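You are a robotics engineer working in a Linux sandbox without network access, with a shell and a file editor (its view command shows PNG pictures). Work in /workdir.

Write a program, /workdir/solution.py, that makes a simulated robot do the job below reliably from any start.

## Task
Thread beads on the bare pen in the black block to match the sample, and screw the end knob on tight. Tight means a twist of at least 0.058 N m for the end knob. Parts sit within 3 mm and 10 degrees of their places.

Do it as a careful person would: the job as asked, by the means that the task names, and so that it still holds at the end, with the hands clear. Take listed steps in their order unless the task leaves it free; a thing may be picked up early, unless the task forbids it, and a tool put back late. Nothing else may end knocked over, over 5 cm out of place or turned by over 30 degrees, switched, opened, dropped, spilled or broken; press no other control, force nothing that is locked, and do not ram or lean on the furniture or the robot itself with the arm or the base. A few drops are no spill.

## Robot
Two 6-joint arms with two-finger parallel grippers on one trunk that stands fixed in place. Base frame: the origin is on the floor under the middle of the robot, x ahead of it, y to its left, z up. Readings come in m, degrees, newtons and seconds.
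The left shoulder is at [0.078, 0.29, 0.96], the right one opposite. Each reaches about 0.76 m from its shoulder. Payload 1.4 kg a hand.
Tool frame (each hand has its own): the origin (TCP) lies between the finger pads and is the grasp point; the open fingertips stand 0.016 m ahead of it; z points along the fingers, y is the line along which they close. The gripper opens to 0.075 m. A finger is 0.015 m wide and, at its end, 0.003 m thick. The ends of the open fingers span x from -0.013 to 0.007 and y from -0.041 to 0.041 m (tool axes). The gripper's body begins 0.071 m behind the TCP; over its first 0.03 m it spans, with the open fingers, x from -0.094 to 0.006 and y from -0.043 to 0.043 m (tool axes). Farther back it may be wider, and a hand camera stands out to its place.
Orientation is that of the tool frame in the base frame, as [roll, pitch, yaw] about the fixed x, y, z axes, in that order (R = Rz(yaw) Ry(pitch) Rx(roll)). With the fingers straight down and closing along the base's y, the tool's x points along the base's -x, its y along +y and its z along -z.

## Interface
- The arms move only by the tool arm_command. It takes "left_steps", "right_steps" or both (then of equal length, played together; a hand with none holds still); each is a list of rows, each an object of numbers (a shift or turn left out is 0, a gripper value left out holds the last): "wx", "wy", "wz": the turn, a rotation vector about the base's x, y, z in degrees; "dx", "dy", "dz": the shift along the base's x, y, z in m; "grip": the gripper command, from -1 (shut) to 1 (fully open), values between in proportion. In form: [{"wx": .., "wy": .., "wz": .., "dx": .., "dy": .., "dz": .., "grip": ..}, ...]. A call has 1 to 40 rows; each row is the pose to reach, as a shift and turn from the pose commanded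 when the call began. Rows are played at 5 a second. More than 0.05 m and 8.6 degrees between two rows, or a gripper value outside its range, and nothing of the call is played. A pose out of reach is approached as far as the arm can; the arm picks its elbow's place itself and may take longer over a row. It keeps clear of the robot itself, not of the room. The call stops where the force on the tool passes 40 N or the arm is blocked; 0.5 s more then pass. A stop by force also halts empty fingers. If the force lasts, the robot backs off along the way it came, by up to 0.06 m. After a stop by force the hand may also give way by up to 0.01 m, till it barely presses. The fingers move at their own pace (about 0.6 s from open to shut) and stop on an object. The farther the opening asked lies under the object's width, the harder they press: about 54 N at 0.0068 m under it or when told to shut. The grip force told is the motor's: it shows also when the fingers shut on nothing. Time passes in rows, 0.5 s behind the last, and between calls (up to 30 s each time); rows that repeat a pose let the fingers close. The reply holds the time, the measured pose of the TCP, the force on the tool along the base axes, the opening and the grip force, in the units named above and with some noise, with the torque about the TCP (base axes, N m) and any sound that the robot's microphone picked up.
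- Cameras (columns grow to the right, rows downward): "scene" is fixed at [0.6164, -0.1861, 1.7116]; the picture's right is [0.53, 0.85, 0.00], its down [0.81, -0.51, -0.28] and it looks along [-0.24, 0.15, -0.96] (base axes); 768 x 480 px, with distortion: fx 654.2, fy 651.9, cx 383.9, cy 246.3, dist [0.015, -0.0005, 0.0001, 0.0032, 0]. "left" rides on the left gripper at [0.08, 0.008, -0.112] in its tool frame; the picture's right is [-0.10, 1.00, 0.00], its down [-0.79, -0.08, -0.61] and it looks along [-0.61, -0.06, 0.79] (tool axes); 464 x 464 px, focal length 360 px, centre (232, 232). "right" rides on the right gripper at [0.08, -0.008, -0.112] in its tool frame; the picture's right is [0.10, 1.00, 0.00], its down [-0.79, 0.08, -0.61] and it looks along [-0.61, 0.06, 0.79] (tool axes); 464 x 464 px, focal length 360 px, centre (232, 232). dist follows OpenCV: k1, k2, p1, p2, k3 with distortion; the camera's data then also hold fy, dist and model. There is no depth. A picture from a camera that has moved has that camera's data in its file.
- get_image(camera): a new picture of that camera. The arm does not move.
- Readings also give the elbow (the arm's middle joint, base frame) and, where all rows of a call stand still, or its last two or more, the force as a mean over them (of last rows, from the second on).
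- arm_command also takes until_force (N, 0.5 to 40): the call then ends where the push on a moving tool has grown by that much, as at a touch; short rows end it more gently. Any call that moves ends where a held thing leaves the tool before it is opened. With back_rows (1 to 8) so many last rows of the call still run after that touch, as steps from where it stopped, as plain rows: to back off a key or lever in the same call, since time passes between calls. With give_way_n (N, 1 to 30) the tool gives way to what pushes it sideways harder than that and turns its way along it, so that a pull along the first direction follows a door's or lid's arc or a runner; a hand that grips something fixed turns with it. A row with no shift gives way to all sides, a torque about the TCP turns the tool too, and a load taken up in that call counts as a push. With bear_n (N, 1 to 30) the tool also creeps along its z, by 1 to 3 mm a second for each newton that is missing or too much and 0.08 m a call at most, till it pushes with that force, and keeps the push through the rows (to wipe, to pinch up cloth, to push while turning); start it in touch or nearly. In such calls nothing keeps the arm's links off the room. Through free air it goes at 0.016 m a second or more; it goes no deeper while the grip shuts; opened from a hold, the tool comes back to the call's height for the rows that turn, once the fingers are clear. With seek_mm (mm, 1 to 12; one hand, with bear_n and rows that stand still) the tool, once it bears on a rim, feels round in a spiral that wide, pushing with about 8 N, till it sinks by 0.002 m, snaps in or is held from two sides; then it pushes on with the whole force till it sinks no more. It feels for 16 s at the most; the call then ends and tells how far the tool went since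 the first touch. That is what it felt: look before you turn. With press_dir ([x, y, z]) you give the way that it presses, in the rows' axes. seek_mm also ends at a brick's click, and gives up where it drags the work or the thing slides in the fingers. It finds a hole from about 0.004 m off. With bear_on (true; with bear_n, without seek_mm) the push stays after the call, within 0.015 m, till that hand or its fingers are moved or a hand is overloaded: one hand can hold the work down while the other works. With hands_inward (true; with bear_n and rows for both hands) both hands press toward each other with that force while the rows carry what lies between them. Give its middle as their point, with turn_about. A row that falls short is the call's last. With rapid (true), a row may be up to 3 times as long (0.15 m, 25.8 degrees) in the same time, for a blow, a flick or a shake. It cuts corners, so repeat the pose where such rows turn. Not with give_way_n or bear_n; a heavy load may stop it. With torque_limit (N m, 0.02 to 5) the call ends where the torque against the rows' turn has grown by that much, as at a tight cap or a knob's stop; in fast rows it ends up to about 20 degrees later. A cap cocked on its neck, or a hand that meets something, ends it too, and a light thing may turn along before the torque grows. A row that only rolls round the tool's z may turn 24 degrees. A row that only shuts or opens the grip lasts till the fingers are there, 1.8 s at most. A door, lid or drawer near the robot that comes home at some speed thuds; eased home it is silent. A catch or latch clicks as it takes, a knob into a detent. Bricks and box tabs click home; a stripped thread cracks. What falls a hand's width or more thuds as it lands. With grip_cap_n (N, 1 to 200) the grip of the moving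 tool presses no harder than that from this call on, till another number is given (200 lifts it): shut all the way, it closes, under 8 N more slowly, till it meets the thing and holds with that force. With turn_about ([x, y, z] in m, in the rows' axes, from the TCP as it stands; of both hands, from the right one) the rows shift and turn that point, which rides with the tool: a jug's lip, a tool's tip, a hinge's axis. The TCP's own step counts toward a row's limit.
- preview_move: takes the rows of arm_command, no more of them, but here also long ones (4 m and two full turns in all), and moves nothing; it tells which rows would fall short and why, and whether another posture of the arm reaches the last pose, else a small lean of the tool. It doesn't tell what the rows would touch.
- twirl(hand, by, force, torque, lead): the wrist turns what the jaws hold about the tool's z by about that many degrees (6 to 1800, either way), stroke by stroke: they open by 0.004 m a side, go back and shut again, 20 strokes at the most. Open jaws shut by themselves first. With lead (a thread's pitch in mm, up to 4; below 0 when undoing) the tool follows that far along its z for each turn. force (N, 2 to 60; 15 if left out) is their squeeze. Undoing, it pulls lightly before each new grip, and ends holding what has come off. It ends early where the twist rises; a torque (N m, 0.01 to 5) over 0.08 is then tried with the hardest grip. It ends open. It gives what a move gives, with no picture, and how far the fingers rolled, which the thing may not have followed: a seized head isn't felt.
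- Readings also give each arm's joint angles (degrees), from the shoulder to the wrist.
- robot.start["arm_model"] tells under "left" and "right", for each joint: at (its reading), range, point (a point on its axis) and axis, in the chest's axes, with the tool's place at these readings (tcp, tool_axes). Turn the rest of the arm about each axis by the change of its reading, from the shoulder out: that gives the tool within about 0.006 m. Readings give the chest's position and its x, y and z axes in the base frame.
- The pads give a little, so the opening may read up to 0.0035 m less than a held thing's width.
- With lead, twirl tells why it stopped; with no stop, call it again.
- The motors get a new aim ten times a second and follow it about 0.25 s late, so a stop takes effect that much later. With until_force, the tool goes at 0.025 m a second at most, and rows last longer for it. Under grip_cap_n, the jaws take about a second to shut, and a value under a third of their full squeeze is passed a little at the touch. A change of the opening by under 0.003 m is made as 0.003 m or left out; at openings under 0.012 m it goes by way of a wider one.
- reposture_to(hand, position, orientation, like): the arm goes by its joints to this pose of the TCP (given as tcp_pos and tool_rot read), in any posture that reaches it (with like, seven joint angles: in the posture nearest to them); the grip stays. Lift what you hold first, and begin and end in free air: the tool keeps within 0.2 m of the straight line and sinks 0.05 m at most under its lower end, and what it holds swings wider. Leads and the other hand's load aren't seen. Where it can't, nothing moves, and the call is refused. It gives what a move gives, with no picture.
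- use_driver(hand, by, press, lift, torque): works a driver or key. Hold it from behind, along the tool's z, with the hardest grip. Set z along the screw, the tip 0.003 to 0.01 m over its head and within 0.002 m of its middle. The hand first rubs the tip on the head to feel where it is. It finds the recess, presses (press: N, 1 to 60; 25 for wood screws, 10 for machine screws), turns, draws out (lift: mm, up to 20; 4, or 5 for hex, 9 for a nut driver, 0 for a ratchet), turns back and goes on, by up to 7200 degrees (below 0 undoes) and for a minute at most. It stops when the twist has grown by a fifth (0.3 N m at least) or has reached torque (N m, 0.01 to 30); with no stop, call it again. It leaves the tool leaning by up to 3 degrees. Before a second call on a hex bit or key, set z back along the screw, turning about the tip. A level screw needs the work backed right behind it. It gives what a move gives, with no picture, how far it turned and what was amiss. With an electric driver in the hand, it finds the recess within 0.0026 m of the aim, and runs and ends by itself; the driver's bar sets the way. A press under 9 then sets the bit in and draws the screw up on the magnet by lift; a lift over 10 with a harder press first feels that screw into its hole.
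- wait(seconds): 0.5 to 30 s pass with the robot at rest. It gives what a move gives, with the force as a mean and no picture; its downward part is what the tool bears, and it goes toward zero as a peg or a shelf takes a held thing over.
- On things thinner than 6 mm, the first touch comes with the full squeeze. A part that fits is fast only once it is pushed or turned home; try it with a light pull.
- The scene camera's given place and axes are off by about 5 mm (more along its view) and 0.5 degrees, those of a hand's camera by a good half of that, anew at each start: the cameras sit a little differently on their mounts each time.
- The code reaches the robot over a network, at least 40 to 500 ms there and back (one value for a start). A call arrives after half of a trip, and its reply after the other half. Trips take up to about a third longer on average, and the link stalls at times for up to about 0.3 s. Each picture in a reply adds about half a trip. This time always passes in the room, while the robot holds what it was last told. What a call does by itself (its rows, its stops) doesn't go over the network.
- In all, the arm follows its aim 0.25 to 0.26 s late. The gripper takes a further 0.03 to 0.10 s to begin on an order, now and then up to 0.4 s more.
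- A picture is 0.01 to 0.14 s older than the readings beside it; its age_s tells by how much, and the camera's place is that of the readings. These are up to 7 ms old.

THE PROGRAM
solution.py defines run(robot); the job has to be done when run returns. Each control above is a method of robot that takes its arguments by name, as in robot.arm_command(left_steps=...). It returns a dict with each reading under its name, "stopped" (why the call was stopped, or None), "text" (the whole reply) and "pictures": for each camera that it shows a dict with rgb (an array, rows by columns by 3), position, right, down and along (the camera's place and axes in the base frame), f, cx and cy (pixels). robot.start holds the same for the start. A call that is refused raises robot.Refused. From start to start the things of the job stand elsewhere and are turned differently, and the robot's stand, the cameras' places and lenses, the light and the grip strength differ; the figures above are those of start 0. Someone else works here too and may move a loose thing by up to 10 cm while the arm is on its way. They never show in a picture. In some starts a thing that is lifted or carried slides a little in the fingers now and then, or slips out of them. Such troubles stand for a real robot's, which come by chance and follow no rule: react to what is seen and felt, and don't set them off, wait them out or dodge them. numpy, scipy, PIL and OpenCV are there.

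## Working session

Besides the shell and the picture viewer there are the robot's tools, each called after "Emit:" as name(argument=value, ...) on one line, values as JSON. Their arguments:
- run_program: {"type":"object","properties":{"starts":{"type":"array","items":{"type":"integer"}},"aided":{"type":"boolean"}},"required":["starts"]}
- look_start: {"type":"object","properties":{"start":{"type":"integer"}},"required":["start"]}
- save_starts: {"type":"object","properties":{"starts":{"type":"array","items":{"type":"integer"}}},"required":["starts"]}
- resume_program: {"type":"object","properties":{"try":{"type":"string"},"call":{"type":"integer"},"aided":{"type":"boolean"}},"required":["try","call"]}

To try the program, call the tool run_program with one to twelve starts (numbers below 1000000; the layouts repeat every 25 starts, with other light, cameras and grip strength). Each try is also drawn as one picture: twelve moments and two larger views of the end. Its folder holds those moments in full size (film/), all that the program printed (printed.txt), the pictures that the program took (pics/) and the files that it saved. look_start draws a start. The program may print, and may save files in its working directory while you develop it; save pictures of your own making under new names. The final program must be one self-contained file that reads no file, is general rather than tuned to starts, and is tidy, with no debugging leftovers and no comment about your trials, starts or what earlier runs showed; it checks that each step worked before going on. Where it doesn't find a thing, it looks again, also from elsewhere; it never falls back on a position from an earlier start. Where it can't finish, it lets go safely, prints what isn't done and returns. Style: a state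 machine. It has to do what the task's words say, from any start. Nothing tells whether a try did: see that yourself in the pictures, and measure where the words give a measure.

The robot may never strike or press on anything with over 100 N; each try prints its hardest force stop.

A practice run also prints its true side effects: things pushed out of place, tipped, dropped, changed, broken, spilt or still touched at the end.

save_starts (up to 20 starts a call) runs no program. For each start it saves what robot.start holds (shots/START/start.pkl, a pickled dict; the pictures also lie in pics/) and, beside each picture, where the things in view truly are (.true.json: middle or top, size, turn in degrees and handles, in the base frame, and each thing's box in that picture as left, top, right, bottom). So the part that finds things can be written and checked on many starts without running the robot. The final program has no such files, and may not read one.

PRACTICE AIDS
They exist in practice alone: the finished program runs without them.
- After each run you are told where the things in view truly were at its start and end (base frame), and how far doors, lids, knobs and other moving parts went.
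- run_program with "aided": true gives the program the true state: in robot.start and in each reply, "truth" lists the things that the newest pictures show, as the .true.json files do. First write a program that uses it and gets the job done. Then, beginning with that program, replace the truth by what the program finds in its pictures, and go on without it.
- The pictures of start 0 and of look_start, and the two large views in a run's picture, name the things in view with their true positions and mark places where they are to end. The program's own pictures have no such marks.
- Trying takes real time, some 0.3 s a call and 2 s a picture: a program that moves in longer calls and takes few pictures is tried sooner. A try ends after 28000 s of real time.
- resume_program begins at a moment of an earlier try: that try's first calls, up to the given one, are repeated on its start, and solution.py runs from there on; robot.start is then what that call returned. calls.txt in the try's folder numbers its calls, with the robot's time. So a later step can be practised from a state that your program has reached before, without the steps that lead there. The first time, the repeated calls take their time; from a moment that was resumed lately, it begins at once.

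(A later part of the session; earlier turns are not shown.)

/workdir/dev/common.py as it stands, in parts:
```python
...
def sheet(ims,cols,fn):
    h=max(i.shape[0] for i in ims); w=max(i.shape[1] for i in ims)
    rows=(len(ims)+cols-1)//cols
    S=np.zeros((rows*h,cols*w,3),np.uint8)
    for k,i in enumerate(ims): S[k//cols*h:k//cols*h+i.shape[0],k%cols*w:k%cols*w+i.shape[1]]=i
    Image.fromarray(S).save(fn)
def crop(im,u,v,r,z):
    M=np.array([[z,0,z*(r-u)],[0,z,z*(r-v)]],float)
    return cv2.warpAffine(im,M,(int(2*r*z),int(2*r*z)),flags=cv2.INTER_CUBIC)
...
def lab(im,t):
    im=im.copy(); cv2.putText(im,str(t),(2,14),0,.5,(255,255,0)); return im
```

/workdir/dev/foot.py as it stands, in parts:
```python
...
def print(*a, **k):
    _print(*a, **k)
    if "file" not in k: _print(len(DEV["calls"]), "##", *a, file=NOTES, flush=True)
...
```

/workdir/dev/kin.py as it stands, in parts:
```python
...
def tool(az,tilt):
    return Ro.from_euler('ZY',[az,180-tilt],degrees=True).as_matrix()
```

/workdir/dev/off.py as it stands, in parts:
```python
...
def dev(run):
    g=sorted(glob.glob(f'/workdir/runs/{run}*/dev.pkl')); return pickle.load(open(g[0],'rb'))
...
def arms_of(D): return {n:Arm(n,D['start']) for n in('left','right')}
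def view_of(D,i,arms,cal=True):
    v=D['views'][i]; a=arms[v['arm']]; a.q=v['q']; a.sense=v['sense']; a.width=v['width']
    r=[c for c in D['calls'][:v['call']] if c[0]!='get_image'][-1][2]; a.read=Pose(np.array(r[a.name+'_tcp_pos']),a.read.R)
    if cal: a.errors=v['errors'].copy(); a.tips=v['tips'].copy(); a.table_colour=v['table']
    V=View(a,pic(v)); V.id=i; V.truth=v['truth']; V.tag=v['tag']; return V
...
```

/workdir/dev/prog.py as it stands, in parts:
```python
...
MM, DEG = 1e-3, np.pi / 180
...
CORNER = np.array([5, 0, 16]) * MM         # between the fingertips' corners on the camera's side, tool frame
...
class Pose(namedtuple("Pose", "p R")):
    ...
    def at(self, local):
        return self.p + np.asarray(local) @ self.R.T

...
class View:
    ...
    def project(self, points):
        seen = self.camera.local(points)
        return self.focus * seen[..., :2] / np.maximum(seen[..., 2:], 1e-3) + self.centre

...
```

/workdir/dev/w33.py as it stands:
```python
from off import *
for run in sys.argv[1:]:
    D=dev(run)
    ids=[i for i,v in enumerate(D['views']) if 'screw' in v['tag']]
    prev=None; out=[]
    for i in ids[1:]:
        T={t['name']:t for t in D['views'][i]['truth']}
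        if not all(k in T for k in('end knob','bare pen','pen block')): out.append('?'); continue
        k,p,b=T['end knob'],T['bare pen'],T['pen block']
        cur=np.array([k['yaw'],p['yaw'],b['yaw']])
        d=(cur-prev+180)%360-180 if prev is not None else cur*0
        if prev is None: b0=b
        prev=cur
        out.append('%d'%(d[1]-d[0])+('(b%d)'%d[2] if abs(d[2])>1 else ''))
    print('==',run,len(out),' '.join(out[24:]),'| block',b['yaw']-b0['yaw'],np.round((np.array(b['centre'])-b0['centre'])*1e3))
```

Emit:
run_program(starts=[110,135,148,137,136,141,134,126,142,144,127,129], aided=true)

```text
start 110: the program ran to its end; ended at 1651 s after 568 calls; force stops 0; side effects: none; picture: runs/035_start110/film.png
truly, at the start (base frame, m): gold spacer bead middle [0.733, -0.039, 0.744], turned -95.0 degrees; purple round bead middle [0.38, 0.067, 0.747], turned 104.0 degrees; white faceted bead middle [0.482, 0.04, 0.745], turned -123.0 degrees; pink melon bead middle [0.469, -0.022, 0.748], turned -44.0 degrees; teal round bead middle [0.371, -0.079, 0.747], turned 6.0 degrees; gold spacer bead middle [0.661, 0.0, 0.744], turned -124.0 degrees; end knob middle [0.416, -0.056, 0.748], turned -157.0 degrees; pin board middle [0.529, -0.12, 0.747], turned -90.0 degrees; pin board middle [0.529, 0.14, 0.747], turned -90.0 degrees; blue faceted bead middle [0.555, -0.12, 0.755], turned -90.0 degrees; bare pen middle [0.561, 0.01, 0.822], turned -90.0 degrees; pen block middle [0.561, 0.01, 0.764], turned -90.0 degrees; yellow round bead middle [0.607, 0.14, 0.757], turned -90.0 degrees; sample stand middle [0.605, 0.252, 0.823], turned -51.0 degrees; sliding lid middle [0.516, 0.412, 0.749], turned 0.0 degrees
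truly, at the end (base frame, m): gold spacer bead middle [0.752, -0.045, 0.744], turned -97.0 degrees; purple round bead middle [0.559, 0.009, 0.835], turned 117.0 degrees; pink melon bead middle [0.559, 0.008, 0.86], turned -17.0 degrees; teal round bead middle [0.558, 0.008, 0.876], turned 33.0 degrees; end knob middle [0.416, -0.056, 0.748], turned -157.0 degrees
sample: gold, purple, white, pink, teal, gold, knob
the gold is on the rod
the purple is on the rod
the white is on the rod
the pink is on the rod
the teal is on the rod
pick: the fingers do not hold the gold
pick: the fingers do not hold the gold
pick: the fingers do not hold the gold
pick: the fingers do not hold the gold
choose: no gold is in view and within reach
choose: no gold is in view and within reach
choose: no gold is in view and within reach
choose: no gold is in view and within reach
choose: no gold is in view and within reach
choose: no gold is in view and within reach
choose: no gold is in view and within reach
not done: threading the gold, threading the knob, tightening the knob, the check against the sample
calls 568 views 178 real 664 cpu 69 rss 304 (-1, -1) (-1, -1)

start 135: the program ran to its end; ended at 1711 s after 608 calls; force stops 0; side effects: none; picture: runs/035_start135/film.png
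truly, at the start (base frame, m): gold spacer bead middle [0.734, -0.038, 0.744], turned -95.0 degrees; purple round bead middle [0.38, 0.067, 0.747], turned 104.0 degrees; white faceted bead middle [0.482, 0.04, 0.745], turned -123.0 degrees; pink melon bead middle [0.469, -0.022, 0.748], turned -44.0 degrees; teal round bead middle [0.371, -0.079, 0.747], turned 6.0 degrees; gold spacer bead middle [0.661, 0.0, 0.744], turned -124.0 degrees; end knob middle [0.416, -0.056, 0.748], turned -157.0 degrees; pin board middle [0.529, 0.14, 0.747], turned -90.0 degrees; pin board middle [0.529, -0.12, 0.747], turned -90.0 degrees; bare pen middle [0.561, 0.01, 0.822], turned -90.0 degrees; blue faceted bead middle [0.555, -0.12, 0.755], turned -90.0 degrees; pen block middle [0.561, 0.01, 0.764], turned -90.0 degrees; yellow round bead middle [0.607, 0.14, 0.757], turned -90.0 degrees; sample stand middle [0.605, 0.252, 0.823], turned -50.0 degrees; sliding lid middle [0.516, 0.412, 0.749], turned 0.0 degrees
truly, at the end (base frame, m): pink melon bead middle [0.559, 0.009, 0.86], turned -17.0 degrees; teal round bead middle [0.558, 0.008, 0.876], turned 33.0 degrees; end knob middle [0.416, -0.056, 0.748], turned -157.0 degrees
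sample: gold, purple, white, pink, teal, gold, knob
the gold is on the rod
the purple is on the rod
the white is on the rod
the pink is on the rod
the teal is on the rod
pick: the fingers do not hold the gold
pick: the fingers do not hold the gold
pick: the fingers do not hold the gold
pick: the fingers do not hold the gold
choose: no gold is in view and within reach
choose: no gold is in view and within reach
choose: no gold is in view and within reach
choose: no gold is in view and within reach
choose: no gold is in view and within reach
choose: no gold is in view and within reach
choose: no gold is in view and within reach
not done: threading the gold, threading the knob, tightening the knob, the check against the sample
calls 608 views 188 real 682 cpu 65 rss 305 (-1, -1) (-1, -1)

start 148: the program ran to its end; ended at 2245 s after 804 calls; force stops 0; side effects: none; picture: runs/035_start148/film.png
truly, at the start (base frame, m): gold spacer bead middle [0.467, 0.161, 0.744], turned 157.0 degrees; purple round bead middle [0.548, 0.212, 0.747], turned 56.0 degrees; white faceted bead middle [0.431, -0.087, 0.745], turned -147.0 degrees; pink melon bead middle [0.428, 0.121, 0.748], turned 150.0 degrees; teal round bead middle [0.5, 0.353, 0.747], turned 84.0 degrees; gold spacer bead middle [0.586, 0.043, 0.744], turned -161.0 degrees; end knob middle [0.705, -0.036, 0.748], turned -112.0 degrees; pin board middle [0.529, -0.02, 0.747], turned -90.0 degrees; blue faceted bead middle [0.555, -0.02, 0.755], turned -90.0 degrees; sliding lid middle [0.516, 0.512, 0.749], turned 0.0 degrees; bare pen middle [0.561, 0.11, 0.822], turned -90.0 degrees; pen block middle [0.561, 0.11, 0.764], turned -90.0 degrees
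truly, at the end (base frame, m): gold spacer bead middle [0.56, 0.108, 0.824], turned 98.0 degrees; purple round bead middle [0.56, 0.108, 0.835], turned 78.0 degrees; white faceted bead middle [0.56, 0.109, 0.847], turned -161.0 degrees; pink melon bead middle [0.56, 0.108, 0.86], turned 94.0 degrees; teal round bead middle [0.56, 0.109, 0.876], turned -10.0 degrees; gold spacer bead middle [0.56, 0.109, 0.887], turned 78.0 degrees; end knob middle [0.56, 0.109, 0.898], turned -143.0 degrees
sample: gold, purple, white, pink, teal, gold, knob
the gold is on the rod
the purple is on the rod
pick: the fingers do not hold the white
the white is on the rod
the pink is on the rod
the teal is on the rod
the gold is on the rod
align: the part does not line up with the rod
align: the part does not line up with the rod
the knob is on the rod
done: the beads match the sample and the knob is tight
calls 804 views 139 real 1416 cpu 31 rss 309 (-1, -1) (-1, -1)

start 137: the program ran to its end; ended at 1951 s after 638 calls; force stops 0; side effects: none; picture: runs/035_start137/film.png
truly, at the start (base frame, m): gold spacer bead middle [0.221, -0.375, 0.744], turned -118.0 degrees; purple round bead middle [0.299, -0.249, 0.747], turned -26.0 degrees; white faceted bead middle [0.357, -0.409, 0.755], turned -130.0 degrees; pink melon bead middle [0.497, -0.348, 0.748], turned 24.0 degrees; teal round bead middle [0.352, -0.289, 0.747], turned 77.0 degrees; gold spacer bead middle [0.536, -0.061, 0.744], turned -76.0 degrees; end knob middle [0.355, -0.19, 0.748], turned 61.0 degrees; blue faceted bead middle [0.343, -0.371, 0.755], turned -135.0 degrees; pin board middle [0.324, -0.353, 0.747], turned -135.0 degrees; bare pen middle [0.439, -0.284, 0.822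], turned -135.0 degrees; pen block middle [0.439, -0.284, 0.764], turned -135.0 degrees; pin board middle [0.508, -0.169, 0.747], turned -135.0 degrees; yellow round bead middle [0.564, -0.224, 0.757], turned -135.0 degrees
truly, at the end (base frame, m): gold spacer bead middle [0.44, -0.284, 0.887], turned -51.0 degrees; purple round bead middle [0.44, -0.284, 0.835], turned -34.0 degrees; white faceted bead middle [0.44, -0.284, 0.847], turned -56.0 degrees; pink melon bead middle [0.44, -0.284, 0.86], turned 82.0 degrees; teal round bead middle [0.44, -0.284, 0.876], turned 93.0 degrees; gold spacer bead middle [0.44, -0.284, 0.824], turned -48.0 degrees; end knob middle [0.44, -0.284, 0.898], turned 0.0 degrees
sample: gold, purple, white, pink, teal, gold, knob
the gold is on the rod
the purple is on the rod
the white is on the rod
the pink is on the rod
the teal is on the rod
the gold is on the rod
the knob is on the rod
done: the beads match the sample and the knob is tight
calls 638 views 99 real 1140 cpu 27 rss 304 (-1, -1) (-1, -1)

start 136: the program ran to its end; ended at 2142 s after 713 calls; force stops 0; side effects: none; picture: runs/035_start136/film.png
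truly, at the start (base frame, m): gold spacer bead middle [0.682, -0.056, 0.744], turned 156.0 degrees; purple round bead middle [0.36, -0.141, 0.747], turned -87.0 degrees; white faceted bead middle [0.388, -0.069, 0.745], turned 74.0 degrees; pink melon bead middle [0.677, 0.057, 0.748], turned -72.0 degrees; teal round bead middle [0.49, -0.252, 0.747], turned 58.0 degrees; gold spacer bead middle [0.469, -0.056, 0.744], turned 72.0 degrees; end knob middle [0.44, 0.055, 0.748], turned 84.0 degrees; pin board middle [0.529, -0.12, 0.747], turned -90.0 degrees; sliding lid middle [0.516, 0.412, 0.749], turned 0.0 degrees; blue faceted bead middle [0.555, -0.12, 0.755], turned -90.0 degrees; bare pen middle [0.561, 0.01, 0.822], turned -90.0 degrees; pen block middle [0.561, 0.01, 0.764], turned -90.0 degrees; wooden bead case middle [0.576, 0.63, 0.761], turned -90.0 degrees
truly, at the end (base frame, m): gold spacer bead middle [0.56, 0.01, 0.887], turned 116.0 degrees; purple round bead middle [0.56, 0.01, 0.835], turned -60.0 degrees; white faceted bead middle [0.56, 0.01, 0.847], turned 92.0 degrees; pink melon bead middle [0.56, 0.009, 0.86], turned -122.0 degrees; teal round bead middle [0.56, 0.009, 0.876], turned 85.0 degrees; gold spacer bead middle [0.56, 0.01, 0.824], turned 100.0 degrees; end knob middle [0.56, 0.01, 0.898], turned 5.0 degrees
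sample: gold, purple, white, pink, teal, gold, knob
the gold is on the rod
the purple is on the rod
the white is on the rod
the pink is on the rod
the teal is on the rod
pick: the fingertips do not meet the table
choose: no gold is in view and within reach
the gold is on the rod
the knob is on the rod
done: the beads match the sample and the knob is tight
calls 713 views 120 real 1257 cpu 31 rss 308 (-1, -1) (-1, -1)

start 141: the program ran to its end; ended at 1664 s after 558 calls; force stops 0; side effects: none; picture: runs/035_start141/film.png
truly, at the start (base frame, m): gold spacer bead middle [0.341, -0.453, 0.744], turned 149.0 degrees; purple round bead middle [0.388, -0.083, 0.747], turned 160.0 degrees; white faceted bead middle [0.262, -0.203, 0.745], turned 21.0 degrees; pink melon bead middle [0.53, -0.315, 0.748], turned 20.0 degrees; teal round bead middle [0.474, -0.372, 0.747], turned 17.0 degrees; gold spacer bead middle [0.56, -0.061, 0.744], turned -46.0 degrees; end knob middle [0.378, -0.177, 0.748], turned -179.0 degrees; bare pen middle [0.439, -0.284, 0.822], turned -135.0 degrees; blue faceted bead middle [0.343, -0.371, 0.755], turned -135.0 degrees; pin board middle [0.324, -0.353, 0.747], turned -135.0 degrees; pen block middle [0.439, -0.284, 0.764], turned -135.0 degrees; pin board middle [0.508, -0.169, 0.747], turned -135.0 degrees; yellow round bead middle [0.564, -0.224, 0.757], turned -135.0 degrees; sample stand middle [0.635, -0.164, 0.823], turned -146.0 degrees
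truly, at the end (base frame, m): gold spacer bead middle [0.44, -0.285, 0.887], turned -104.0 degrees; purple round bead middle [0.44, -0.285, 0.835], turned -161.0 degrees; white faceted bead middle [0.44, -0.285, 0.847], turned 17.0 degrees; pink melon bead middle [0.44, -0.284, 0.86], turned 81.0 degrees; teal round bead middle [0.44, -0.285, 0.876], turned 77.0 degrees; gold spacer bead middle [0.44, -0.284, 0.824], turned 0.0 degrees; end knob middle [0.44, -0.284, 0.898], turned 135.0 degrees
sample: gold, purple, white, pink, teal, gold, knob
the gold is on the rod
the purple is on the rod
the white is on the rod
the pink is on the rod
the teal is on the rod
the gold is on the rod
the knob is on the rod
done: the beads match the sample and the knob is tight
calls 558 views 91 real 1095 cpu 25 rss 302 (-1, -1) (-1, -1)

start 134: the program ran to its end; ended at 2058 s after 687 calls; force stops 0; side effects: none; picture: runs/035_start134/film.png
truly, at the start (base frame, m): gold spacer bead middle [0.555, -0.182, 0.744], turned 132.0 degrees; purple round bead middle [0.454, 0.133, 0.747], turned 79.0 degrees; white faceted bead middle [0.39, -0.138, 0.745], turned -135.0 degrees; pink melon bead middle [0.666, 0.044, 0.748], turned 155.0 degrees; teal round bead middle [0.374, 0.138, 0.747], turned 167.0 degrees; gold spacer bead middle [0.497, 0.056, 0.744], turned -125.0 degrees; end knob middle [0.462, 0.075, 0.748], turned -123.0 degrees; bare pen middle [0.561, 0.06, 0.822], turned -90.0 degrees; pin board middle [0.529, 0.19, 0.747], turned -90.0 degrees; pin board middle [0.529, -0.07, 0.747], turned -90.0 degrees; pen block middle [0.561, 0.06, 0.764], turned -90.0 degrees; sample stand middle [0.525, 0.319, 0.823], turned -71.0 degrees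; blue faceted bead middle [0.555, -0.07, 0.755], turned -90.0 degrees; yellow round bead middle [0.607, 0.19, 0.757], turned -90.0 degrees
truly, at the end (base frame, m): gold spacer bead middle [0.551, 0.065, 0.887], turned 163.0 degrees; purple round bead middle [0.552, 0.065, 0.835], turned 166.0 degrees; white faceted bead middle [0.551, 0.065, 0.847], turned -13.0 degrees; pink melon bead middle [0.551, 0.065, 0.86], turned 121.0 degrees; teal round bead middle [0.551, 0.065, 0.876], turned 117.0 degrees; gold spacer bead middle [0.551, 0.065, 0.824], turned -67.0 degrees; end knob middle [0.551, 0.066, 0.898], turned 100.0 degrees
sample: gold, purple, white, pink, teal, gold, knob
the gold is on the rod
the purple is on the rod
the white is on the rod
pick: the left arm stopped: it fell short
the pink is on the rod
align: the teal did not go onto the rod
the teal is on the rod
the gold is on the rod
the knob is on the rod
done: the beads match the sample and the knob is tight
calls 687 views 109 real 1219 cpu 30 rss 305 (-1, -1) (-1, -1)

start 126: the program ran to its end; ended at 1899 s after 587 calls; force stops 0; side effects: none; picture: runs/035_start126/film.png
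truly, at the start (base frame, m): gold spacer bead middle [0.355, 0.029, 0.744], turned 132.0 degrees; purple round bead middle [0.339, -0.129, 0.747], turned -64.0 degrees; white faceted bead middle [0.38, -0.061, 0.745], turned 146.0 degrees; pink melon bead middle [0.601, -0.033, 0.748], turned -105.0 degrees; teal round bead middle [0.446, 0.017, 0.747], turned -159.0 degrees; gold spacer bead middle [0.409, -0.229, 0.744], turned 81.0 degrees; end knob middle [0.678, -0.039, 0.748], turned -51.0 degrees; bare pen middle [0.511, -0.04, 0.822], turned -90.0 degrees; pin board middle [0.479, -0.17, 0.747], turned -90.0 degrees; pin board middle [0.479, 0.09, 0.747], turned -90.0 degrees; blue faceted bead middle [0.505, -0.17, 0.755], turned -90.0 degrees; pen block middle [0.511, -0.04, 0.764], turned -90.0 degrees; yellow round bead middle [0.557, 0.09, 0.757], turned -90.0 degrees; sliding lid middle [0.466, 0.362, 0.749], turned 0.0 degrees; sample stand middle [0.632, 0.181, 0.823], turned -101.0 degrees
truly, at the end (base frame, m): gold spacer bead middle [0.511, -0.04, 0.824], turned 140.0 degrees; purple round bead middle [0.512, -0.04, 0.835], turned -40.0 degrees; white faceted bead middle [0.512, -0.04, 0.847], turned 144.0 degrees; pink melon bead middle [0.512, -0.04, 0.86], turned -86.0 degrees; teal round bead middle [0.512, -0.04, 0.876], turned -144.0 degrees; gold spacer bead middle [0.512, -0.04, 0.887], turned 122.0 degrees; end knob middle [0.511, -0.04, 0.898], turned -104.0 degrees
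sample: gold, purple, white, pink, teal, gold, knob
the gold is on the rod
the purple is on the rod
pick: the white is no longer where it was
the white is on the rod
the pink is on the rod
the teal is on the rod
the gold is on the rod
the knob is on the rod
done: the beads match the sample and the knob is tight
calls 587 views 104 real 1201 cpu 30 rss 305 (-1, -1) (-1, -1)

start 142: the program ran to its end; ended at 2030 s after 721 calls; force stops 0; side effects: none; picture: runs/035_start142/film.png
truly, at the start (base frame, m): gold spacer bead middle [0.494, 0.131, 0.744], turned -143.0 degrees; purple round bead middle [0.62, 0.134, 0.747], turned -54.0 degrees; white faceted bead middle [0.448, 0.077, 0.745], turned -22.0 degrees; pink melon bead middle [0.469, 0.274, 0.748], turned 37.0 degrees; teal round bead middle [0.522, -0.098, 0.747], turned 75.0 degrees; end knob middle [0.491, -0.191, 0.748], turned -168.0 degrees; pin board middle [0.529, 0.19, 0.747], turned -90.0 degrees; bare pen middle [0.561, 0.06, 0.822], turned -90.0 degrees; pen block middle [0.561, 0.06, 0.764], turned -90.0 degrees; pin board middle [0.547, -0.06, 0.747], turned -93.0 degrees; blue faceted bead middle [0.573, -0.061, 0.755], turned -93.0 degrees; yellow round bead middle [0.607, 0.19, 0.757], turned -90.0 degrees
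truly, at the end (base frame, m): gold spacer bead middle [0.561, 0.06, 0.824], turned 159.0 degrees; purple round bead middle [0.561, 0.06, 0.835], turned -97.0 degrees; white faceted bead middle [0.561, 0.06, 0.847], turned -63.0 degrees; pink melon bead middle [0.561, 0.06, 0.86], turned -32.0 degrees; teal round bead middle [0.561, 0.06, 0.876], turned 50.0 degrees; gold spacer bead middle [0.561, 0.06, 0.887], turned 120.0 degrees; end knob middle [0.561, 0.06, 0.898], turned 173.0 degrees
sample: gold, purple, white, pink, teal, gold, knob
the gold is on the rod
the purple is on the rod
the white is on the rod
the pink is on the rod
the teal is on the rod
pick: the fingers do not hold the gold
pick: the fingertips do not meet the table
the gold is on the rod
the knob is on the rod
done: the beads match the sample and the knob is tight
calls 721 views 124 real 1137 cpu 34 rss 308 (-1, -1) (-1, -1)

start 144: the program ran to its end; ended at 1690 s after 554 calls; force stops 0; side effects: none; picture: runs/035_start144/film.png
truly, at the start (base frame, m): gold spacer bead middle [0.531, 0.067, 0.744], turned -38.0 degrees; purple round bead middle [0.594, 0.107, 0.747], turned 108.0 degrees; white faceted bead middle [0.314, 0.0, 0.745], turned -133.0 degrees; pink melon bead middle [0.524, 0.111, 0.748], turned -144.0 degrees; teal round bead middle [0.388, -0.012, 0.747], turned -55.0 degrees; gold spacer bead middle [0.414, -0.12, 0.744], turned 148.0 degrees; end knob middle [0.356, 0.289, 0.748], turned 157.0 degrees; pin board middle [0.379, 0.19, 0.747], turned -90.0 degrees; bare pen middle [0.411, 0.06, 0.822], turned -90.0 degrees; yellow round bead middle [0.457, 0.19, 0.757], turned -90.0 degrees; sample stand middle [0.482, 0.299, 0.823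], turned -101.0 degrees; pen block middle [0.411, 0.06, 0.764], turned -90.0 degrees; sliding lid middle [0.366, 0.462, 0.749], turned 0.0 degrees; blue faceted bead middle [0.405, -0.07, 0.755], turned -90.0 degrees; pin board middle [0.379, -0.07, 0.747], turned -90.0 degrees
truly, at the end (base frame, m): gold spacer bead middle [0.413, 0.062, 0.824], turned -18.0 degrees; purple round bead middle [0.413, 0.062, 0.835], turned 66.0 degrees; white faceted bead middle [0.413, 0.062, 0.847], turned -124.0 degrees; pink melon bead middle [0.413, 0.062, 0.86], turned 175.0 degrees; teal round bead middle [0.413, 0.062, 0.876], turned -41.0 degrees; gold spacer bead middle [0.413, 0.062, 0.887], turned 149.0 degrees; end knob middle [0.413, 0.062, 0.898], turned 25.0 degrees
sample: gold, purple, white, pink, teal, gold, knob
the gold is on the rod
the purple is on the rod
the white is on the rod
the pink is on the rod
the teal is on the rod
the gold is on the rod
the knob is on the rod
done: the beads match the sample and the knob is tight
calls 554 views 89 real 1050 cpu 28 rss 303 (-1, -1) (-1, -1)

start 127: the program ran to its end; ended at 1577 s after 544 calls; force stops 0; side effects: none; picture: runs/035_start127/film.png
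truly, at the start (base frame, m): gold spacer bead middle [0.271, -0.001, 0.744], turned 160.0 degrees; purple round bead middle [0.276, 0.064, 0.747], turned 37.0 degrees; white faceted bead middle [0.346, -0.12, 0.745], turned 10.0 degrees; pink melon bead middle [0.291, -0.22, 0.748], turned 38.0 degrees; teal round bead middle [0.376, -0.075, 0.747], turned -141.0 degrees; gold spacer bead middle [0.603, -0.096, 0.744], turned -130.0 degrees; end knob middle [0.434, 0.038, 0.748], turned -144.0 degrees; pin board middle [0.429, 0.09, 0.747], turned -90.0 degrees; bare pen middle [0.461, -0.04, 0.822], turned -90.0 degrees; pin board middle [0.429, -0.17, 0.747], turned -90.0 degrees; blue faceted bead middle [0.455, -0.17, 0.755], turned -90.0 degrees; pen block middle [0.461, -0.04, 0.764], turned -90.0 degrees; yellow round bead middle [0.507, 0.09, 0.757], turned -90.0 degrees; sample stand middle [0.566, 0.192, 0.823], turned -55.0 degrees; sliding lid middle [0.416, 0.362, 0.749], turned 0.0 degrees
truly, at the end (base frame, m): gold spacer bead middle [0.462, -0.04, 0.887], turned 140.0 degrees; purple round bead middle [0.462, -0.04, 0.835], turned 29.0 degrees; white faceted bead middle [0.462, -0.04, 0.847], turned 2.0 degrees; pink melon bead middle [0.462, -0.04, 0.86], turned 37.0 degrees; teal round bead middle [0.462, -0.04, 0.876], turned -131.0 degrees; gold spacer bead middle [0.462, -0.04, 0.824], turned -98.0 degrees; end knob middle [0.462, -0.04, 0.898], turned 120.0 degrees
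sample: gold, purple, white, pink, teal, gold, knob
the gold is on the rod
the purple is on the rod
the white is on the rod
the pink is on the rod
the teal is on the rod
the gold is on the rod
the knob is on the rod
done: the beads match the sample and the knob is tight
calls 544 views 93 real 987 cpu 29 rss 303 (-1, -1) (-1, -1)

start 129: the program ran to its end; ended at 1683 s after 574 calls; force stops 0; side effects: none; picture: runs/035_start129/film.png
truly, at the start (base frame, m): gold spacer bead middle [0.362, -0.196, 0.744], turned 24.0 degrees; purple round bead middle [0.293, 0.108, 0.747], turned -106.0 degrees; white faceted bead middle [0.281, 0.036, 0.745], turned -172.0 degrees; pink melon bead middle [0.38, 0.065, 0.748], turned -6.0 degrees; teal round bead middle [0.424, 0.299, 0.747], turned -112.0 degrees; gold spacer bead middle [0.403, 0.141, 0.744], turned 85.0 degrees; end knob middle [0.558, -0.045, 0.748], turned 156.0 degrees; bare pen middle [0.461, 0.06, 0.822], turned -90.0 degrees; pin board middle [0.429, 0.19, 0.747], turned -90.0 degrees; pin board middle [0.429, -0.07, 0.747], turned -90.0 degrees; pen block middle [0.461, 0.06, 0.764], turned -90.0 degrees; blue faceted bead middle [0.455, -0.07, 0.755], turned -90.0 degrees; yellow round bead middle [0.507, 0.19, 0.757], turned -90.0 degrees; sample stand middle [0.614, 0.231, 0.823], turned -64.0 degrees; sliding lid middle [0.416, 0.462, 0.749], turned 0.0 degrees
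truly, at the end (base frame, m): gold spacer bead middle [0.461, 0.059, 0.824], turned 27.0 degrees; purple round bead middle [0.461, 0.059, 0.835], turned -108.0 degrees; white faceted bead middle [0.461, 0.059, 0.847], turned -168.0 degrees; pink melon bead middle [0.461, 0.06, 0.86], turned -26.0 degrees; teal round bead middle [0.461, 0.059, 0.876], turned -171.0 degrees; gold spacer bead middle [0.461, 0.06, 0.887], turned 88.0 degrees; end knob middle [0.461, 0.06, 0.898], turned 132.0 degrees
sample: gold, purple, white, pink, teal, gold, knob
the gold is on the rod
the purple is on the rod
the white is on the rod
the pink is on the rod
the teal is on the rod
the gold is on the rod
the knob is on the rod
done: the beads match the sample and the knob is tight
calls 574 views 89 real 1060 cpu 28 rss 304 (-1, -1) (-1, -1)
```

```bash
cd /workdir; f(){ awk -v a="$2" -v n="$3" '$0~a{f=1} f&&c<n{print; c++}' runs/035_start$1/notes.txt | cut -c1-110 | sed 's/  */ /g; s/000000000*[0-9]//g; s/99999999*[0-9]/9/g' | awk '{printf "%s | ",$0} END{print "\n"}'; }; f 110 "teal is on" 42; f 136 "teal is on" 34; f 142 "teal is on" 50; f 134 "white is on" 22; f 148 "purple is on" 16
```

```text
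235 ## the teal is on the rod | 235 chose [731.9 -48.8 744. ] -29.9 right 14.9 56.0 24.8 | 238 sight 70 gold [735.6 -41. 744. ] 1.00 0.13 [-1.4 13.2] | 239 land [-1.2 2.3 -1.3] [-0.8 2.4 0. ] | 240 land [-0.8 0.5 -0.5] [-0.7 0.5 0. ] | 241 touch -0.41 744.9 [-3.0, -0.5, 2.9] | 242 sight 71 gold [726. -56.2 743.7] 0.77 0.81 [ 0.5 -10.2] | 243 land [-1.1 0.5 -4.1] [0.1 1. 0. ] | 244 land [-1.3 -0.6 -3. ] [-0.5 -0.2 0. ] | 245 land [-1.6 -0.3 -2.2] [-1. -0.1 0. ] | 246 land [ 0.4 -0.1 -2. ] [1. 0.1 0. ] | 247 land [-0.1 0.3 -2. ] [0.4 0.6 0. ] | 248 land [-1.2 -0.1 -1.6] [-0.8 0. 0. ] | 249 land [-0.7 0.1 -1.6] [-0.3 0.3 0. ] | 250 ## pick: the fingers do not hold the gold | 277 chose [733.5 -50.4 744. ] 29.9 right -5. 54.0 24.8 | 280 sight 82 gold [736.1 -49.2 744. ] 1.00 0.19 [4.1 3. ] | 281 land [ 0.8 -3.3 -3.8] [ 1.7 -3. 0. ] | 282 land [-0.5 -1.5 -0.9] [-0.3 -1.5 0. ] | 283 land [-0.2 0.1 -2. ] [0.4 0.3 0. ] | 284 touch 1.04 745.4 [-6.1, -1.7, 2.3] | 285 touch 0.29 744.2 [-4.4, -1.1, 3.4] | 286 touch -0.36 744.9 [2.2, 0.6, 2.0] | 287 sight 83 gold [721.4 -50. 743.8] 0.84 0.51 [-1.6 -5. ] | 288 land [ 0.1 -1.4 -4.1] [ 1.3 -1. 0. ] | 289 land [-0.8 -1.5 -2.3] [-0.2 -1.2 0. ] | 290 land [-1.5 -0.5 -2.7] [-0.7 -0.2 0. ] | 291 land [-1.2 0.6 -1.9] [-0.6 0.8 0. ] | 292 land [-1. -0.5 -2.7] [-0.2 -0.2 0. ] | 293 land [-1. -0.4 -1.8] [-0.5 -0.2 0. ] | 294 land [-0.2 0. -1.9] [0.3 0.2 0. ] | 295 ## pick: the fingers do not hold the gold | 322 chose [732.8 -39.1 744. ] -29.9 right 14.9 56.0 24.8 | 325 sight 94 gold [734.3 -35.5 744. ] 1.00 0.42 [0.2 5.1] | 326 land [-0.5 -0.6 -5.7] [ 0.9 -0. 0. ] | 327 land [-0.2 0.6 -2.6] [0.4 0.9 0. ] | 328 land [0.6 2. 0.8] [0.3 1.9 0. ] | 329 touch -0.71 744.2 [-3.4, -0.8, 4.8] | 330 sight 95 gold [728.9 -46.2 743.1] 0.91 0.85 [-1.5 -8.7] |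 331 land [-0.1 -0.1 -2.8] [0.7 0.2 0. ] | 332 land [-0.7 -0.3 -3.2] [0.2 0. 0. ] | 333 land [-0.7 0.1 -0.8] [-0.5 0.2 0. ] | 

269 ## the teal is on the rod | 269 chose [679.5 -56.9 744. ] 0.0 right 20.0 48.0 34.8 | 272 sight 80 gold [679.1 -52.4 744. ] 1.00 0.29 [8. 4.4] | 273 land [-1.4 1.4 -3.2] [-0.5 1.7 0. ] | 274 land [-0.6 -0.2 -0.3] [-0.5 -0.2 0. ] | 275 land [0.1 0.2 1.2] [-0.3 0.1 0. ] | 276 touch 0.56 740.3 [-7.2, -1.8, 2.7] | 277 touch 0.57 740.3 [2.3, -0.2, 4.7] | 278 touch 0.48 740.0 [-1.1, -0.4, 4.2] | 279 touch 0.91 740.1 [-5.5, -1.8, 3.0] | 280 touch 0.56 740.3 [0.8, -0.8, 4.3] | 281 touch 0.64 740.4 [-5.0, -1.1, 4.0] | 282 touch 0.49 740.0 [-9.9, -2.5, 4.5] | 282 ## pick: the fingertips do not meet the table | 309 ## choose: no gold is in view and within reach | 335 chose [679.8 -56.8 744. ] 0.0 right -20.0 48.0 34.8 | 338 sight 101 gold [679.9 -55.4 744. ] 1.00 0.20 [3.3 0.5] | 339 land [ 0.9 -1.9 -2.3] [ 1.5 -1.5 0. ] | 340 land [-1.9 0.7 -3.7] [-0.8 1.2 0. ] | 341 land [-0.6 -1. -0.7] [-0.3 -0.8 0. ] | 342 touch 0.33 740.1 [-2.1, -1.3, 3.2] | 343 touch 0.09 739.7 [-3.0, -0.7, 4.5] | 344 sight 102 gold [675.2 -56.7 743.6] 1.00 0.67 [-2.2 -2.7] | 345 land [-2.6 -2.8 -9.9] [ 0.2 -1.3 0. ] | 346 land [-0.1 -0.6 0. ] [-0.1 -0.6 0. ] | 348 thread 30. 132.10315921353742 0.3734142385009224 0.2365662740594036 | 352 land [ 1.2 -3.4 -5.3] [ 1.6 -3.2 0. ] | 353 land [ 1.7 -0.1 1. ] [ 1.7 -0.2 0. ] | 355 105 part [0.3 0.1 0.3] [-0.3 -0.1 0.3] 0.89 0.84 | 355 seated 103 teal [-3.4 -1.3 0.3] 0.83 | 355 105 rod -3.1 0.126 | 355 seated 104 teal [-1.8 0.9 -0.9] 0.99 | 355 104 rod 2.4 0.091 | 355 miss 1.39 [-3.1 -0.8 3.8] | 

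217 ## the teal is on the rod | 217 chose [640.7 51.6 744. ] -20.0 left -29.9 40.0 24.8 | 220 sight 74 gold [640.1 50.8 744. ] 1.00 0.24 [-2.1 -0.2] | 221 land [ 0.5 1.9 -2.9] [1.4 1.6 0. ] | 222 land [-1.3 0.8 0. ] [-1.3 0.8 0. ] | 223 touch 0.33 741.4 [-4.1, 1.4, 3.0] | 224 touch 0.72 741.5 [-6.6, 2.6, 3.6] | 225 touch 0.62 742.1 [6.8, -1.2, 3.6] | 226 touch 0.52 741.9 [1.9, -0.6, 4.5] | 227 touch 0.56 741.6 [-4.3, 1.5, 4.6] | 228 touch 0.08 740.9 [-3.7, 2.5, 3.6] | 229 sight 75 gold [638.2 50.9 742.1] 1.00 0.88 [-2.4 -3.9] | 230 land [-1.3 -0.2 -3. ] [-0.3 -0.5 0. ] | 231 land [-1.2 -1.2 -1.5] [-0.7 -1.4 0. ] | 232 land [ 0.4 -0.1 -2.1] [ 1.1 -0.3 0. ] | 233 land [-1.1 0.7 -1.5] [-0.6 0.5 0. ] | 234 land [-1.3 0.5 -1.7] [-0.8 0.3 0. ] | 235 land [ 0.9 -0.3 -1.1] [ 1.2 -0.4 0. ] | 236 land [-0.4 -0.5 -1.4] [ 0.1 -0.6 0. ] | 237 ## pick: the fingers do not hold the gold | 264 chose [661.7 61.1 744. ] 0.0 left -9.9 40.0 34.8 | 268 sight 86 gold [663.5 59.8 744. ] 1.00 0.26 [0.2 3.3] | 269 land [ 0.7 3.5 -3.8] [1.7 3.1 0. ] | 270 land [-0.9 1. -1.5] [-0.4 0.9 0. ] | 271 land [ 1.6 -1.6 1.7] [ 1.1 -1.4 0. ] | 272 touch 0.36 737.8 [-8.4, 3.7, 5.1] | 273 touch 0.43 738.0 [-8.8, 2.7, 4.5] | 274 touch 0.39 738.1 [2.4, -0.2, 4.0] | 275 touch 0.39 737.9 [0.4, 1.0, 4.2] | 276 touch 0.34 737.9 [2.7, -1.0, 3.8] | 277 touch 0.35 737.6 [-13.8, 5.5, 5.6] | 278 touch 0.71 738.5 [5.3, -0.9, 4.9] | 278 ## pick: the fingertips do not meet the table | 305 chose [661.8 60.9 744. ] 0.0 left -10. 40.0 34.8 | 309 sight 97 gold [662.2 60.5 744. ] 1.00 0.34 [-0. 0.7] | 310 land [ 0.6 1.6 -2. ] [1.1 1.4 0. ] | 311 land [ 1.4 -0.4 1.8] [ 0.8 -0.2 0. ] | 312 touch 0.57 738.6 [-5.9, 2.5, 3.4] | 313 touch 0.08 737.6 [5.9, -1.9, 3.8] | 314 sight 98 gold [661.1 60.2 741.6] 0.88 0.69 [-2.3 -3.2] | 315 land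 [-0.7 1. -4.1] [0.6 0.5 0. ] | 316 land [-1.2 1.1 -3.4] [-0.1 0.6 0. ] | 317 land [-0.5 1.1 -0.2] [-0.5 1.1 0. ] | 319 thread -40.0 -136.61489071877804 1.595794763456987 0.27899296324307105 | 323 land [-0.4 0. -0.9] [-0.4 -0. 0. ] | 325 101 part [-0.7 0.2 1.8] [-1.3 0.5 0.5] 0.76 0.86 | 325 seated 99 teal [-2.9 1. -1.6] 0.79 | 325 101 rod 2.9 0.105 | 325 seated 100 teal [-3.4 -1.5 -0.8] 0.91 | 325 100 rod -3.2 0.124 | 

152 ## the white is on the rod | 152 chose [664.4 47.5 748.5] 0.0 left -20.0 40.0 42.6 | 155 sight 52 pink [669.2 44.4 748.5] 1.00 0.17 [3.1 6.9] | 156 land [ 4.3 1.7 -3.2] [5.1 1.3 0. ] | 157 land [ 4.3 -0.1 -0.9] [ 4.5 -0.2 0. ] | 158 land [ 4.3 -0.7 0.7] [ 4.2 -0.6 0. ] | 159 land [ 4.5 -1.1 -0.3] [ 4.6 -1.2 0. ] | 160 land [ 5.8 -2.6 6. ] [ 4.1 -2. 0. ] | 161 land [10.9 -4.9 14. ] [ 6.7 -3.3 0. ] | 162 land [20.8 -8.1 13.1] [16.8 -6.6 0. ] | 163 land [ 30.1 -14. -12.5] [ 33.9 -15.4 0. ] | 164 ## pick: the left arm stopped: it fell short | 190 chose [664.4 47.2 748.5] 0.0 left -20.0 45.0 42.6 | 195 sight 63 pink [665.1 47.6 748.5] 1.00 0.17 [1.7 0.1] | 196 land [ 0.5 2.9 -1.1] [0.9 2.8 0. ] | 197 land [ 0.3 -0.9 -0.7] [ 0.5 -0.9 0. ] | 198 touch 0.74 739.3 [-6.1, 2.1, 3.7] | 199 touch 0.32 738.4 [-4.3, 0.9, 4.6] | 200 touch 0.36 738.8 [-0.4, 1.3, 4.2] | 201 touch 0.48 738.8 [-5.2, 2.1, 4.2] | 202 touch 0.06 738.3 [-6.6, 2.1, 3.1] | 203 sight 64 pink [663.6 46.7 746.6] 1.00 0.18 [-4.1 -1.6] | 

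119 ## the purple is on the rod | 119 chose [429.7 -86.5 745. ] 0.0 left 0.0 40.0 38. | 123 sight 44 white [430.5 -87.3 745. ] 1.00 0.06 [0.3 1.8] | 124 land [ 0. 1.6 -2.2] [0.6 0.9 0. ] | 125 land [ 0.3 -0.8 1.5] [-0.1 -0.3 0. ] | 126 touch 0.22 740.5 [-3.9, 3.6, 3.9] | 127 sight 45 white [425.8 -77. 745.4] 0.00 2.03 [ 8. -10.2] | 128 land [-0.6 -0.5 -2.4] [ 0.1 -1.2 0. ] | 129 land [-1.5 1.3 0.7] [-1.6 1.5 0. ] | 130 land [0.2 0.7 0.3] [0.1 0.8 0. ] | 131 ## pick: the fingers do not hold the white | 158 chose [ 406.9 -144.1 745. ] 0.0 left -10. 40.0 38. | 162 sight 56 white [ 406.5 -145.7 745. ] 1.00 0.03 [-2.2 2.3] | 163 land [ 1.8 1.1 -0.1] [1.8 1.1 0. ] | 164 land [-1.4 0.6 -1.6] [-1.1 0.1 0. ] | 165 touch 0.52 741.3 [0.5, -0.5, 2.4] | 
```

```bash
cd /workdir/dev; cat > w39.py <<'E'
from off import *
ims=[]
for run,ids in (('035_start110',(71,83,95)),('035_start142',(75,))):
    D=dev(run); A=arms_of(D)
    for i in ids:
        V=view_of(D,i,A); a=V.arm
        u,v=V.project(V.tool.at(CORNER)); ims.append(lab(crop(V.rgb,u,v,55,4)[::-1,::-1],i))
        g=[t['centre'] for t in V.truth if 'gold' in t['name'] and t['centre'][2]<.8]
        print(i,g,V.tool.at(CORNER)*1e3,a.q/DEG,a.errors[12:15]*1e3)
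        c=D['views'][i]['call']
        for k in range(c,c+10):
            fn,kw,r=D['calls'][k]
            if 'grip_cap_n' in kw: print('   grip',r[a.name+'_gripper_width']); break
a=A['right']; sh,up,fo,dr=a.links; print(90-np.angle(fo/up)/DEG,abs(up),abs(fo),abs(dr),a.wrist)
sheet(ims,4,'a.png')
E
python w39.py
```

```text
71 [[0.733, -0.039, 0.744]] [737.91 -40.6  744.86] [ 20.55  87.31  27.51   7.09  76.9  -35.04] [ 2.75 -2.05 -2.56]
   grip 0.0
83 [[0.735, -0.04, 0.744]] [741.46 -47.83 744.92] [19.59 87.13 28.43  5.04 92.82 35.89] [ 2.75 -2.05 -2.56]
   grip 0.0
95 [[0.734, -0.029, 0.744]] [735.66 -36.31 744.25] [ 20.94  90.09  21.01  11.98  76.78 -35.15] [ 2.75 -2.05 -2.56]
   grip 0.0
75 [[0.645, 0.054, 0.744]] [642.12  48.7  740.91] [17.09 85.28 20.19 40.3  67.72 -6.27] [-1.53 -1.18 -2.21]
   grip 0.0
13.73891316937555 0.2639807752703155 0.252223115513896 0.07399908142054933 [-0.04 -0.   -0.17]
```

View /workdir/dev/a.png

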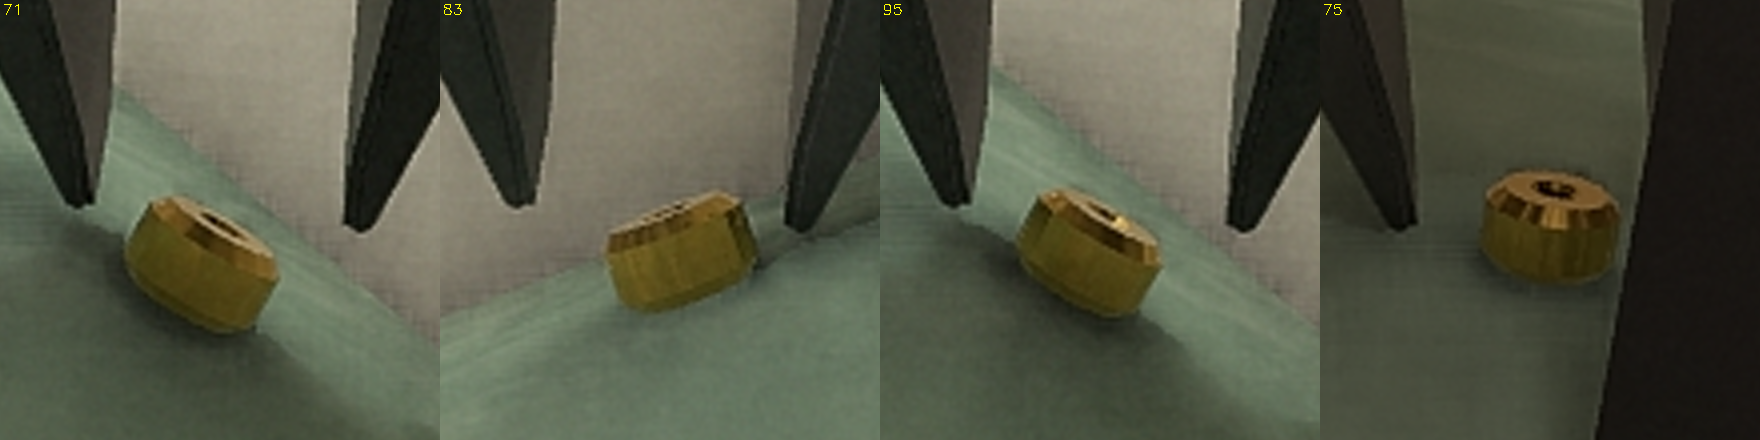

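```bash
cd /workdir; awk '/gold is on/{n++} n>=2&&!/knob is on/{print} /knob is on/{exit}' runs/035_start148/notes.txt | grep -E "miss|##|chose|thread|part" | cut -c1-100 | sed 's/  */ /g' | awk '{printf "%s | ",$0} END{print "\n"}' | cut -c1-3500; awk '/pink is on/{f=1} f{print} /teal is on/{exit}' runs/035_start134/notes.txt | grep -vE "land|touch|sight"| cut -c1-100 | sed 's/  */ /g' | awk '{printf "%s | ",$0} END{print "\n"}' | cut -c1-2500; cd dev; python w33.py 035_start148 035_start137 035_start136 035_start141 035_start134 035_start126 035_start142 035_start144 035_start127 035_start129 2>&1 | tail -3; for s in 148 137 136 141 134 126 142 144 127 129; do grep "^[0-9]* stroke" ../runs/035_start$s/notes.txt | tail -9 | awk -v s=$s '{o=o" "$5; n=$3} END{print s,n,o}'; done
```

```text
283 ## the gold is on the rod | 283 chose [707. -36.2 747.5] 0.0 right 0.0 54.0 35.0 | 301 thread 20.000000000000004 135.1921213676622 1.2704019470270016 0.2292489488270443 | 308 92 part [0.8 0.2 0.7] [-0.8 -0.2 0.3] 0.89 0.83 | 308 miss 4.21 [-3.6 4.3 7.4] | 317 94 part [1.3 0.3 0.3] [-0.9 -0.2 0.4] 0.88 0.76 | 317 miss 1.73 [-2.9 -0. 6.1] | 326 96 part [1.7 0.4 0.3] [-0.9 -0.2 0.2] 0.88 0.86 | 326 miss 2.40 [-4.8 7.8 9.5] | 335 98 part [2.3 0.6 0.7] [-1. -0.3 0.2] 0.88 0.83 | 335 miss 4.69 [-2.8 -2.8 4.7] | 344 100 part [ 1.6 0.4 -0.2] [-1. -0.2 0.4] 0.91 0.90 | 344 miss 7.34 [-5.1 8.3 9.9] | 353 102 part [2.7 0.7 0.7] [-0.9 -0.2 0.2] 0.88 0.86 | 353 miss 10.06 [ 0. -16.8 -1.1] | 362 104 part [ 1.3 0.3 -0.7] [-0.9 -0.2 0.2] 0.93 0.98 | 362 miss 6.86 [-4.3 5.7 9.5] | 362 ## align: the part does not line up with the rod | 367 thread 20.000000000000004 135.1921213676622 1.555325234969939 0.2292489488270443 | 374 107 part [ 1. 0.3 -0.2] [-0.9 -0.2 0.2] 0.88 0.88 | 374 miss 5.41 [-7. -1.4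 7.5] | 383 109 part [1.6 0.3 0.2] [-0.8 -0.2 0.2] 0.90 0.88 | 383 miss 4.32 [ -6.8 -12.2 7.5] | 392 111 part [1.6 0.4 0.2] [-0.8 -0.2 0.4] 0.88 0.90 | 392 miss 4.73 [-4.7 -1.6 7.5] | 398 113 part [ 1.5 0.3 -0.2] [-1. -0.2 0.4] 0.90 0.93 | 398 miss 2.03 [-4.5 -1.5 7.5] | 407 115 part [ 1.5 0.3 -0.2] [-1. -0.2 0.6] 0.90 0.86 | 407 miss 0.37 [-5.7 -6.7 7.5] | 416 117 part [ 1.3 0.3 -0.4] [-0.8 -0.2 0.2] 0.88 0.90 | 416 miss 0.30 [-2.7 -0.4 7.5] | 424 119 part [ 1.2 0.3 -0. ] [-0.8 -0.2 0.4] 0.90 0.98 | 424 miss 1.68 [-4.5 -3. 7.5] | 424 ## align: the part does not line up with the rod | 429 thread 20.000000000000004 140.1921213676622 2.396918615125766 0.22924894882704433 | 437 122 part [ 0.8 0.1 -0.2] [-0.8 -0.1 0.2] 0.86 0.86 | 437 miss 4.02 [-4.1 -2.2 10. ] | 446 124 part [ 0.8 0.1 -0.6] [-0.7 -0.1 0.4] 0.86 0.86 | 446 miss 2.30 [-4.1 -2.5 10.1] | 454 126 part [ 1.2 0.2 -0. ] [-0.8 -0.1 0. ] 0.84 0.88 | 454 miss 0.47 [-4.5 -1.3 10.4] | 459 128 part [ 1.5 0.2 -0.3] [-0.8 -0.1 -0.1] 0.83 0.91 | 459 miss 0.76 [-4.6 -2.5 10.3] | 468 130 part [ 1.5 0.2 -0.6] [-0.8 -0.1 0.2] 0.86 0.88 | 468 miss 1.27 [-4.3 -2.5 10.3] | 477 132 part [ 1.6 0.2 -0.4] [-0.7 -0.1 0.2] 0.86 0.86 | 477 miss 0.73 [-4.5 -2.7 10.1] | 483 134 part [ 1.6 0.2 -0.9] [-0.8 -0.1 0.2] 0.84 0.86 | 483 miss 0.10 [-4.7 -1.7 11. ] | 

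234 ## the pink is on the rod | 234 chose [372.8 139.4 747. ] 0.0 left 0.0 40.0 37.8 | 246 thread -40.0 -132.27273723365673 1.0741865713460317 0.277349507997239 | 252 77 part [-0.8 0.4 1.2] [-1.4 0.6 -0.9] 0.91 0.83 | 252 77 rod 1.5 0.129 | 252 76 rod -1.8 0.105 | 252 miss 3.74 [-0.6 -3.6 7. ] | 258 79 part [-0.8 0.4 1.4] [-1.1 0.5 -0.5] 0.88 0.86 | 258 79 rod 1.3 0.123 | 258 78 rod -1.9 0.108 | 258 miss 0.47 [-0.7 -3.4 7. ] | 259 sunk [ 1.6 -4.9 -2.1] | 259 ## align: the teal did not go onto the rod | 263 thread -40.0 -137.27273723365676 1.231898195204253 0.277349507997239 | 270 82 part [-1.1 0.4 1.6] [-0. 0. -0.6] 0.94 0.89 | 270 82 rod 0.4 0.120 | 270 81 rod -1.6 0.104 | 270 miss 3.77 [-0.4 -3.4 7. ] | 278 84 part [-0.8 0.3 1.4] [-0. 0. -0.6] 0.73 0.86 | 278 84 rod 0.3 0.118 | 278 83 rod -1.6 0.104 | 278 miss 0.31 [-0.4 -3.2 7. ] | 279 sunk [ -2. -2.3 -12.5] | 283 seated 85 teal [-1.3 0.5 -2.3] 0.80 | 283 ## the teal is on the rod | 

    print('==',run,len(out),' '.join(out[24:]),'| block',b['yaw']-b0['yaw'],np.round((np.array(b['centre'])-b0['centre'])*1e3))
                                                         ^
NameError: name 'b' is not defined
148 35  0.01 0.03 0.01 -0.02 0.03 0.06 0.12 0.13 0.11
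137 39  0.04 0.01 0.08 0.10 0.05 0.10 0.14 0.11 0.09
136 36  0.01 -0.05 0.00 0.02 0.01 0.10 0.13 0.14 0.15
141 37  0.00 0.05 0.06 0.03 0.03 0.09 0.13 0.09 0.12
134 37  -0.03 0.03 0.02 -0.02 0.03 0.11 0.11 0.13 0.14
126 35  -0.01 -0.03 0.03 0.02 0.02 0.15 0.13 0.16 0.17
142 36  -0.03 0.06 0.00 0.07 0.02 0.09 0.14 0.13 0.12
144 36  -0.02 0.00 -0.01 0.04 0.04 0.07 0.11 0.14 0.11
127 35  0.00 0.00 0.04 0.02 0.01 0.06 0.09 0.10 0.10
129 36  0.00 -0.01 0.00 0.01 0.04 0.08 0.09 0.07 0.11
```

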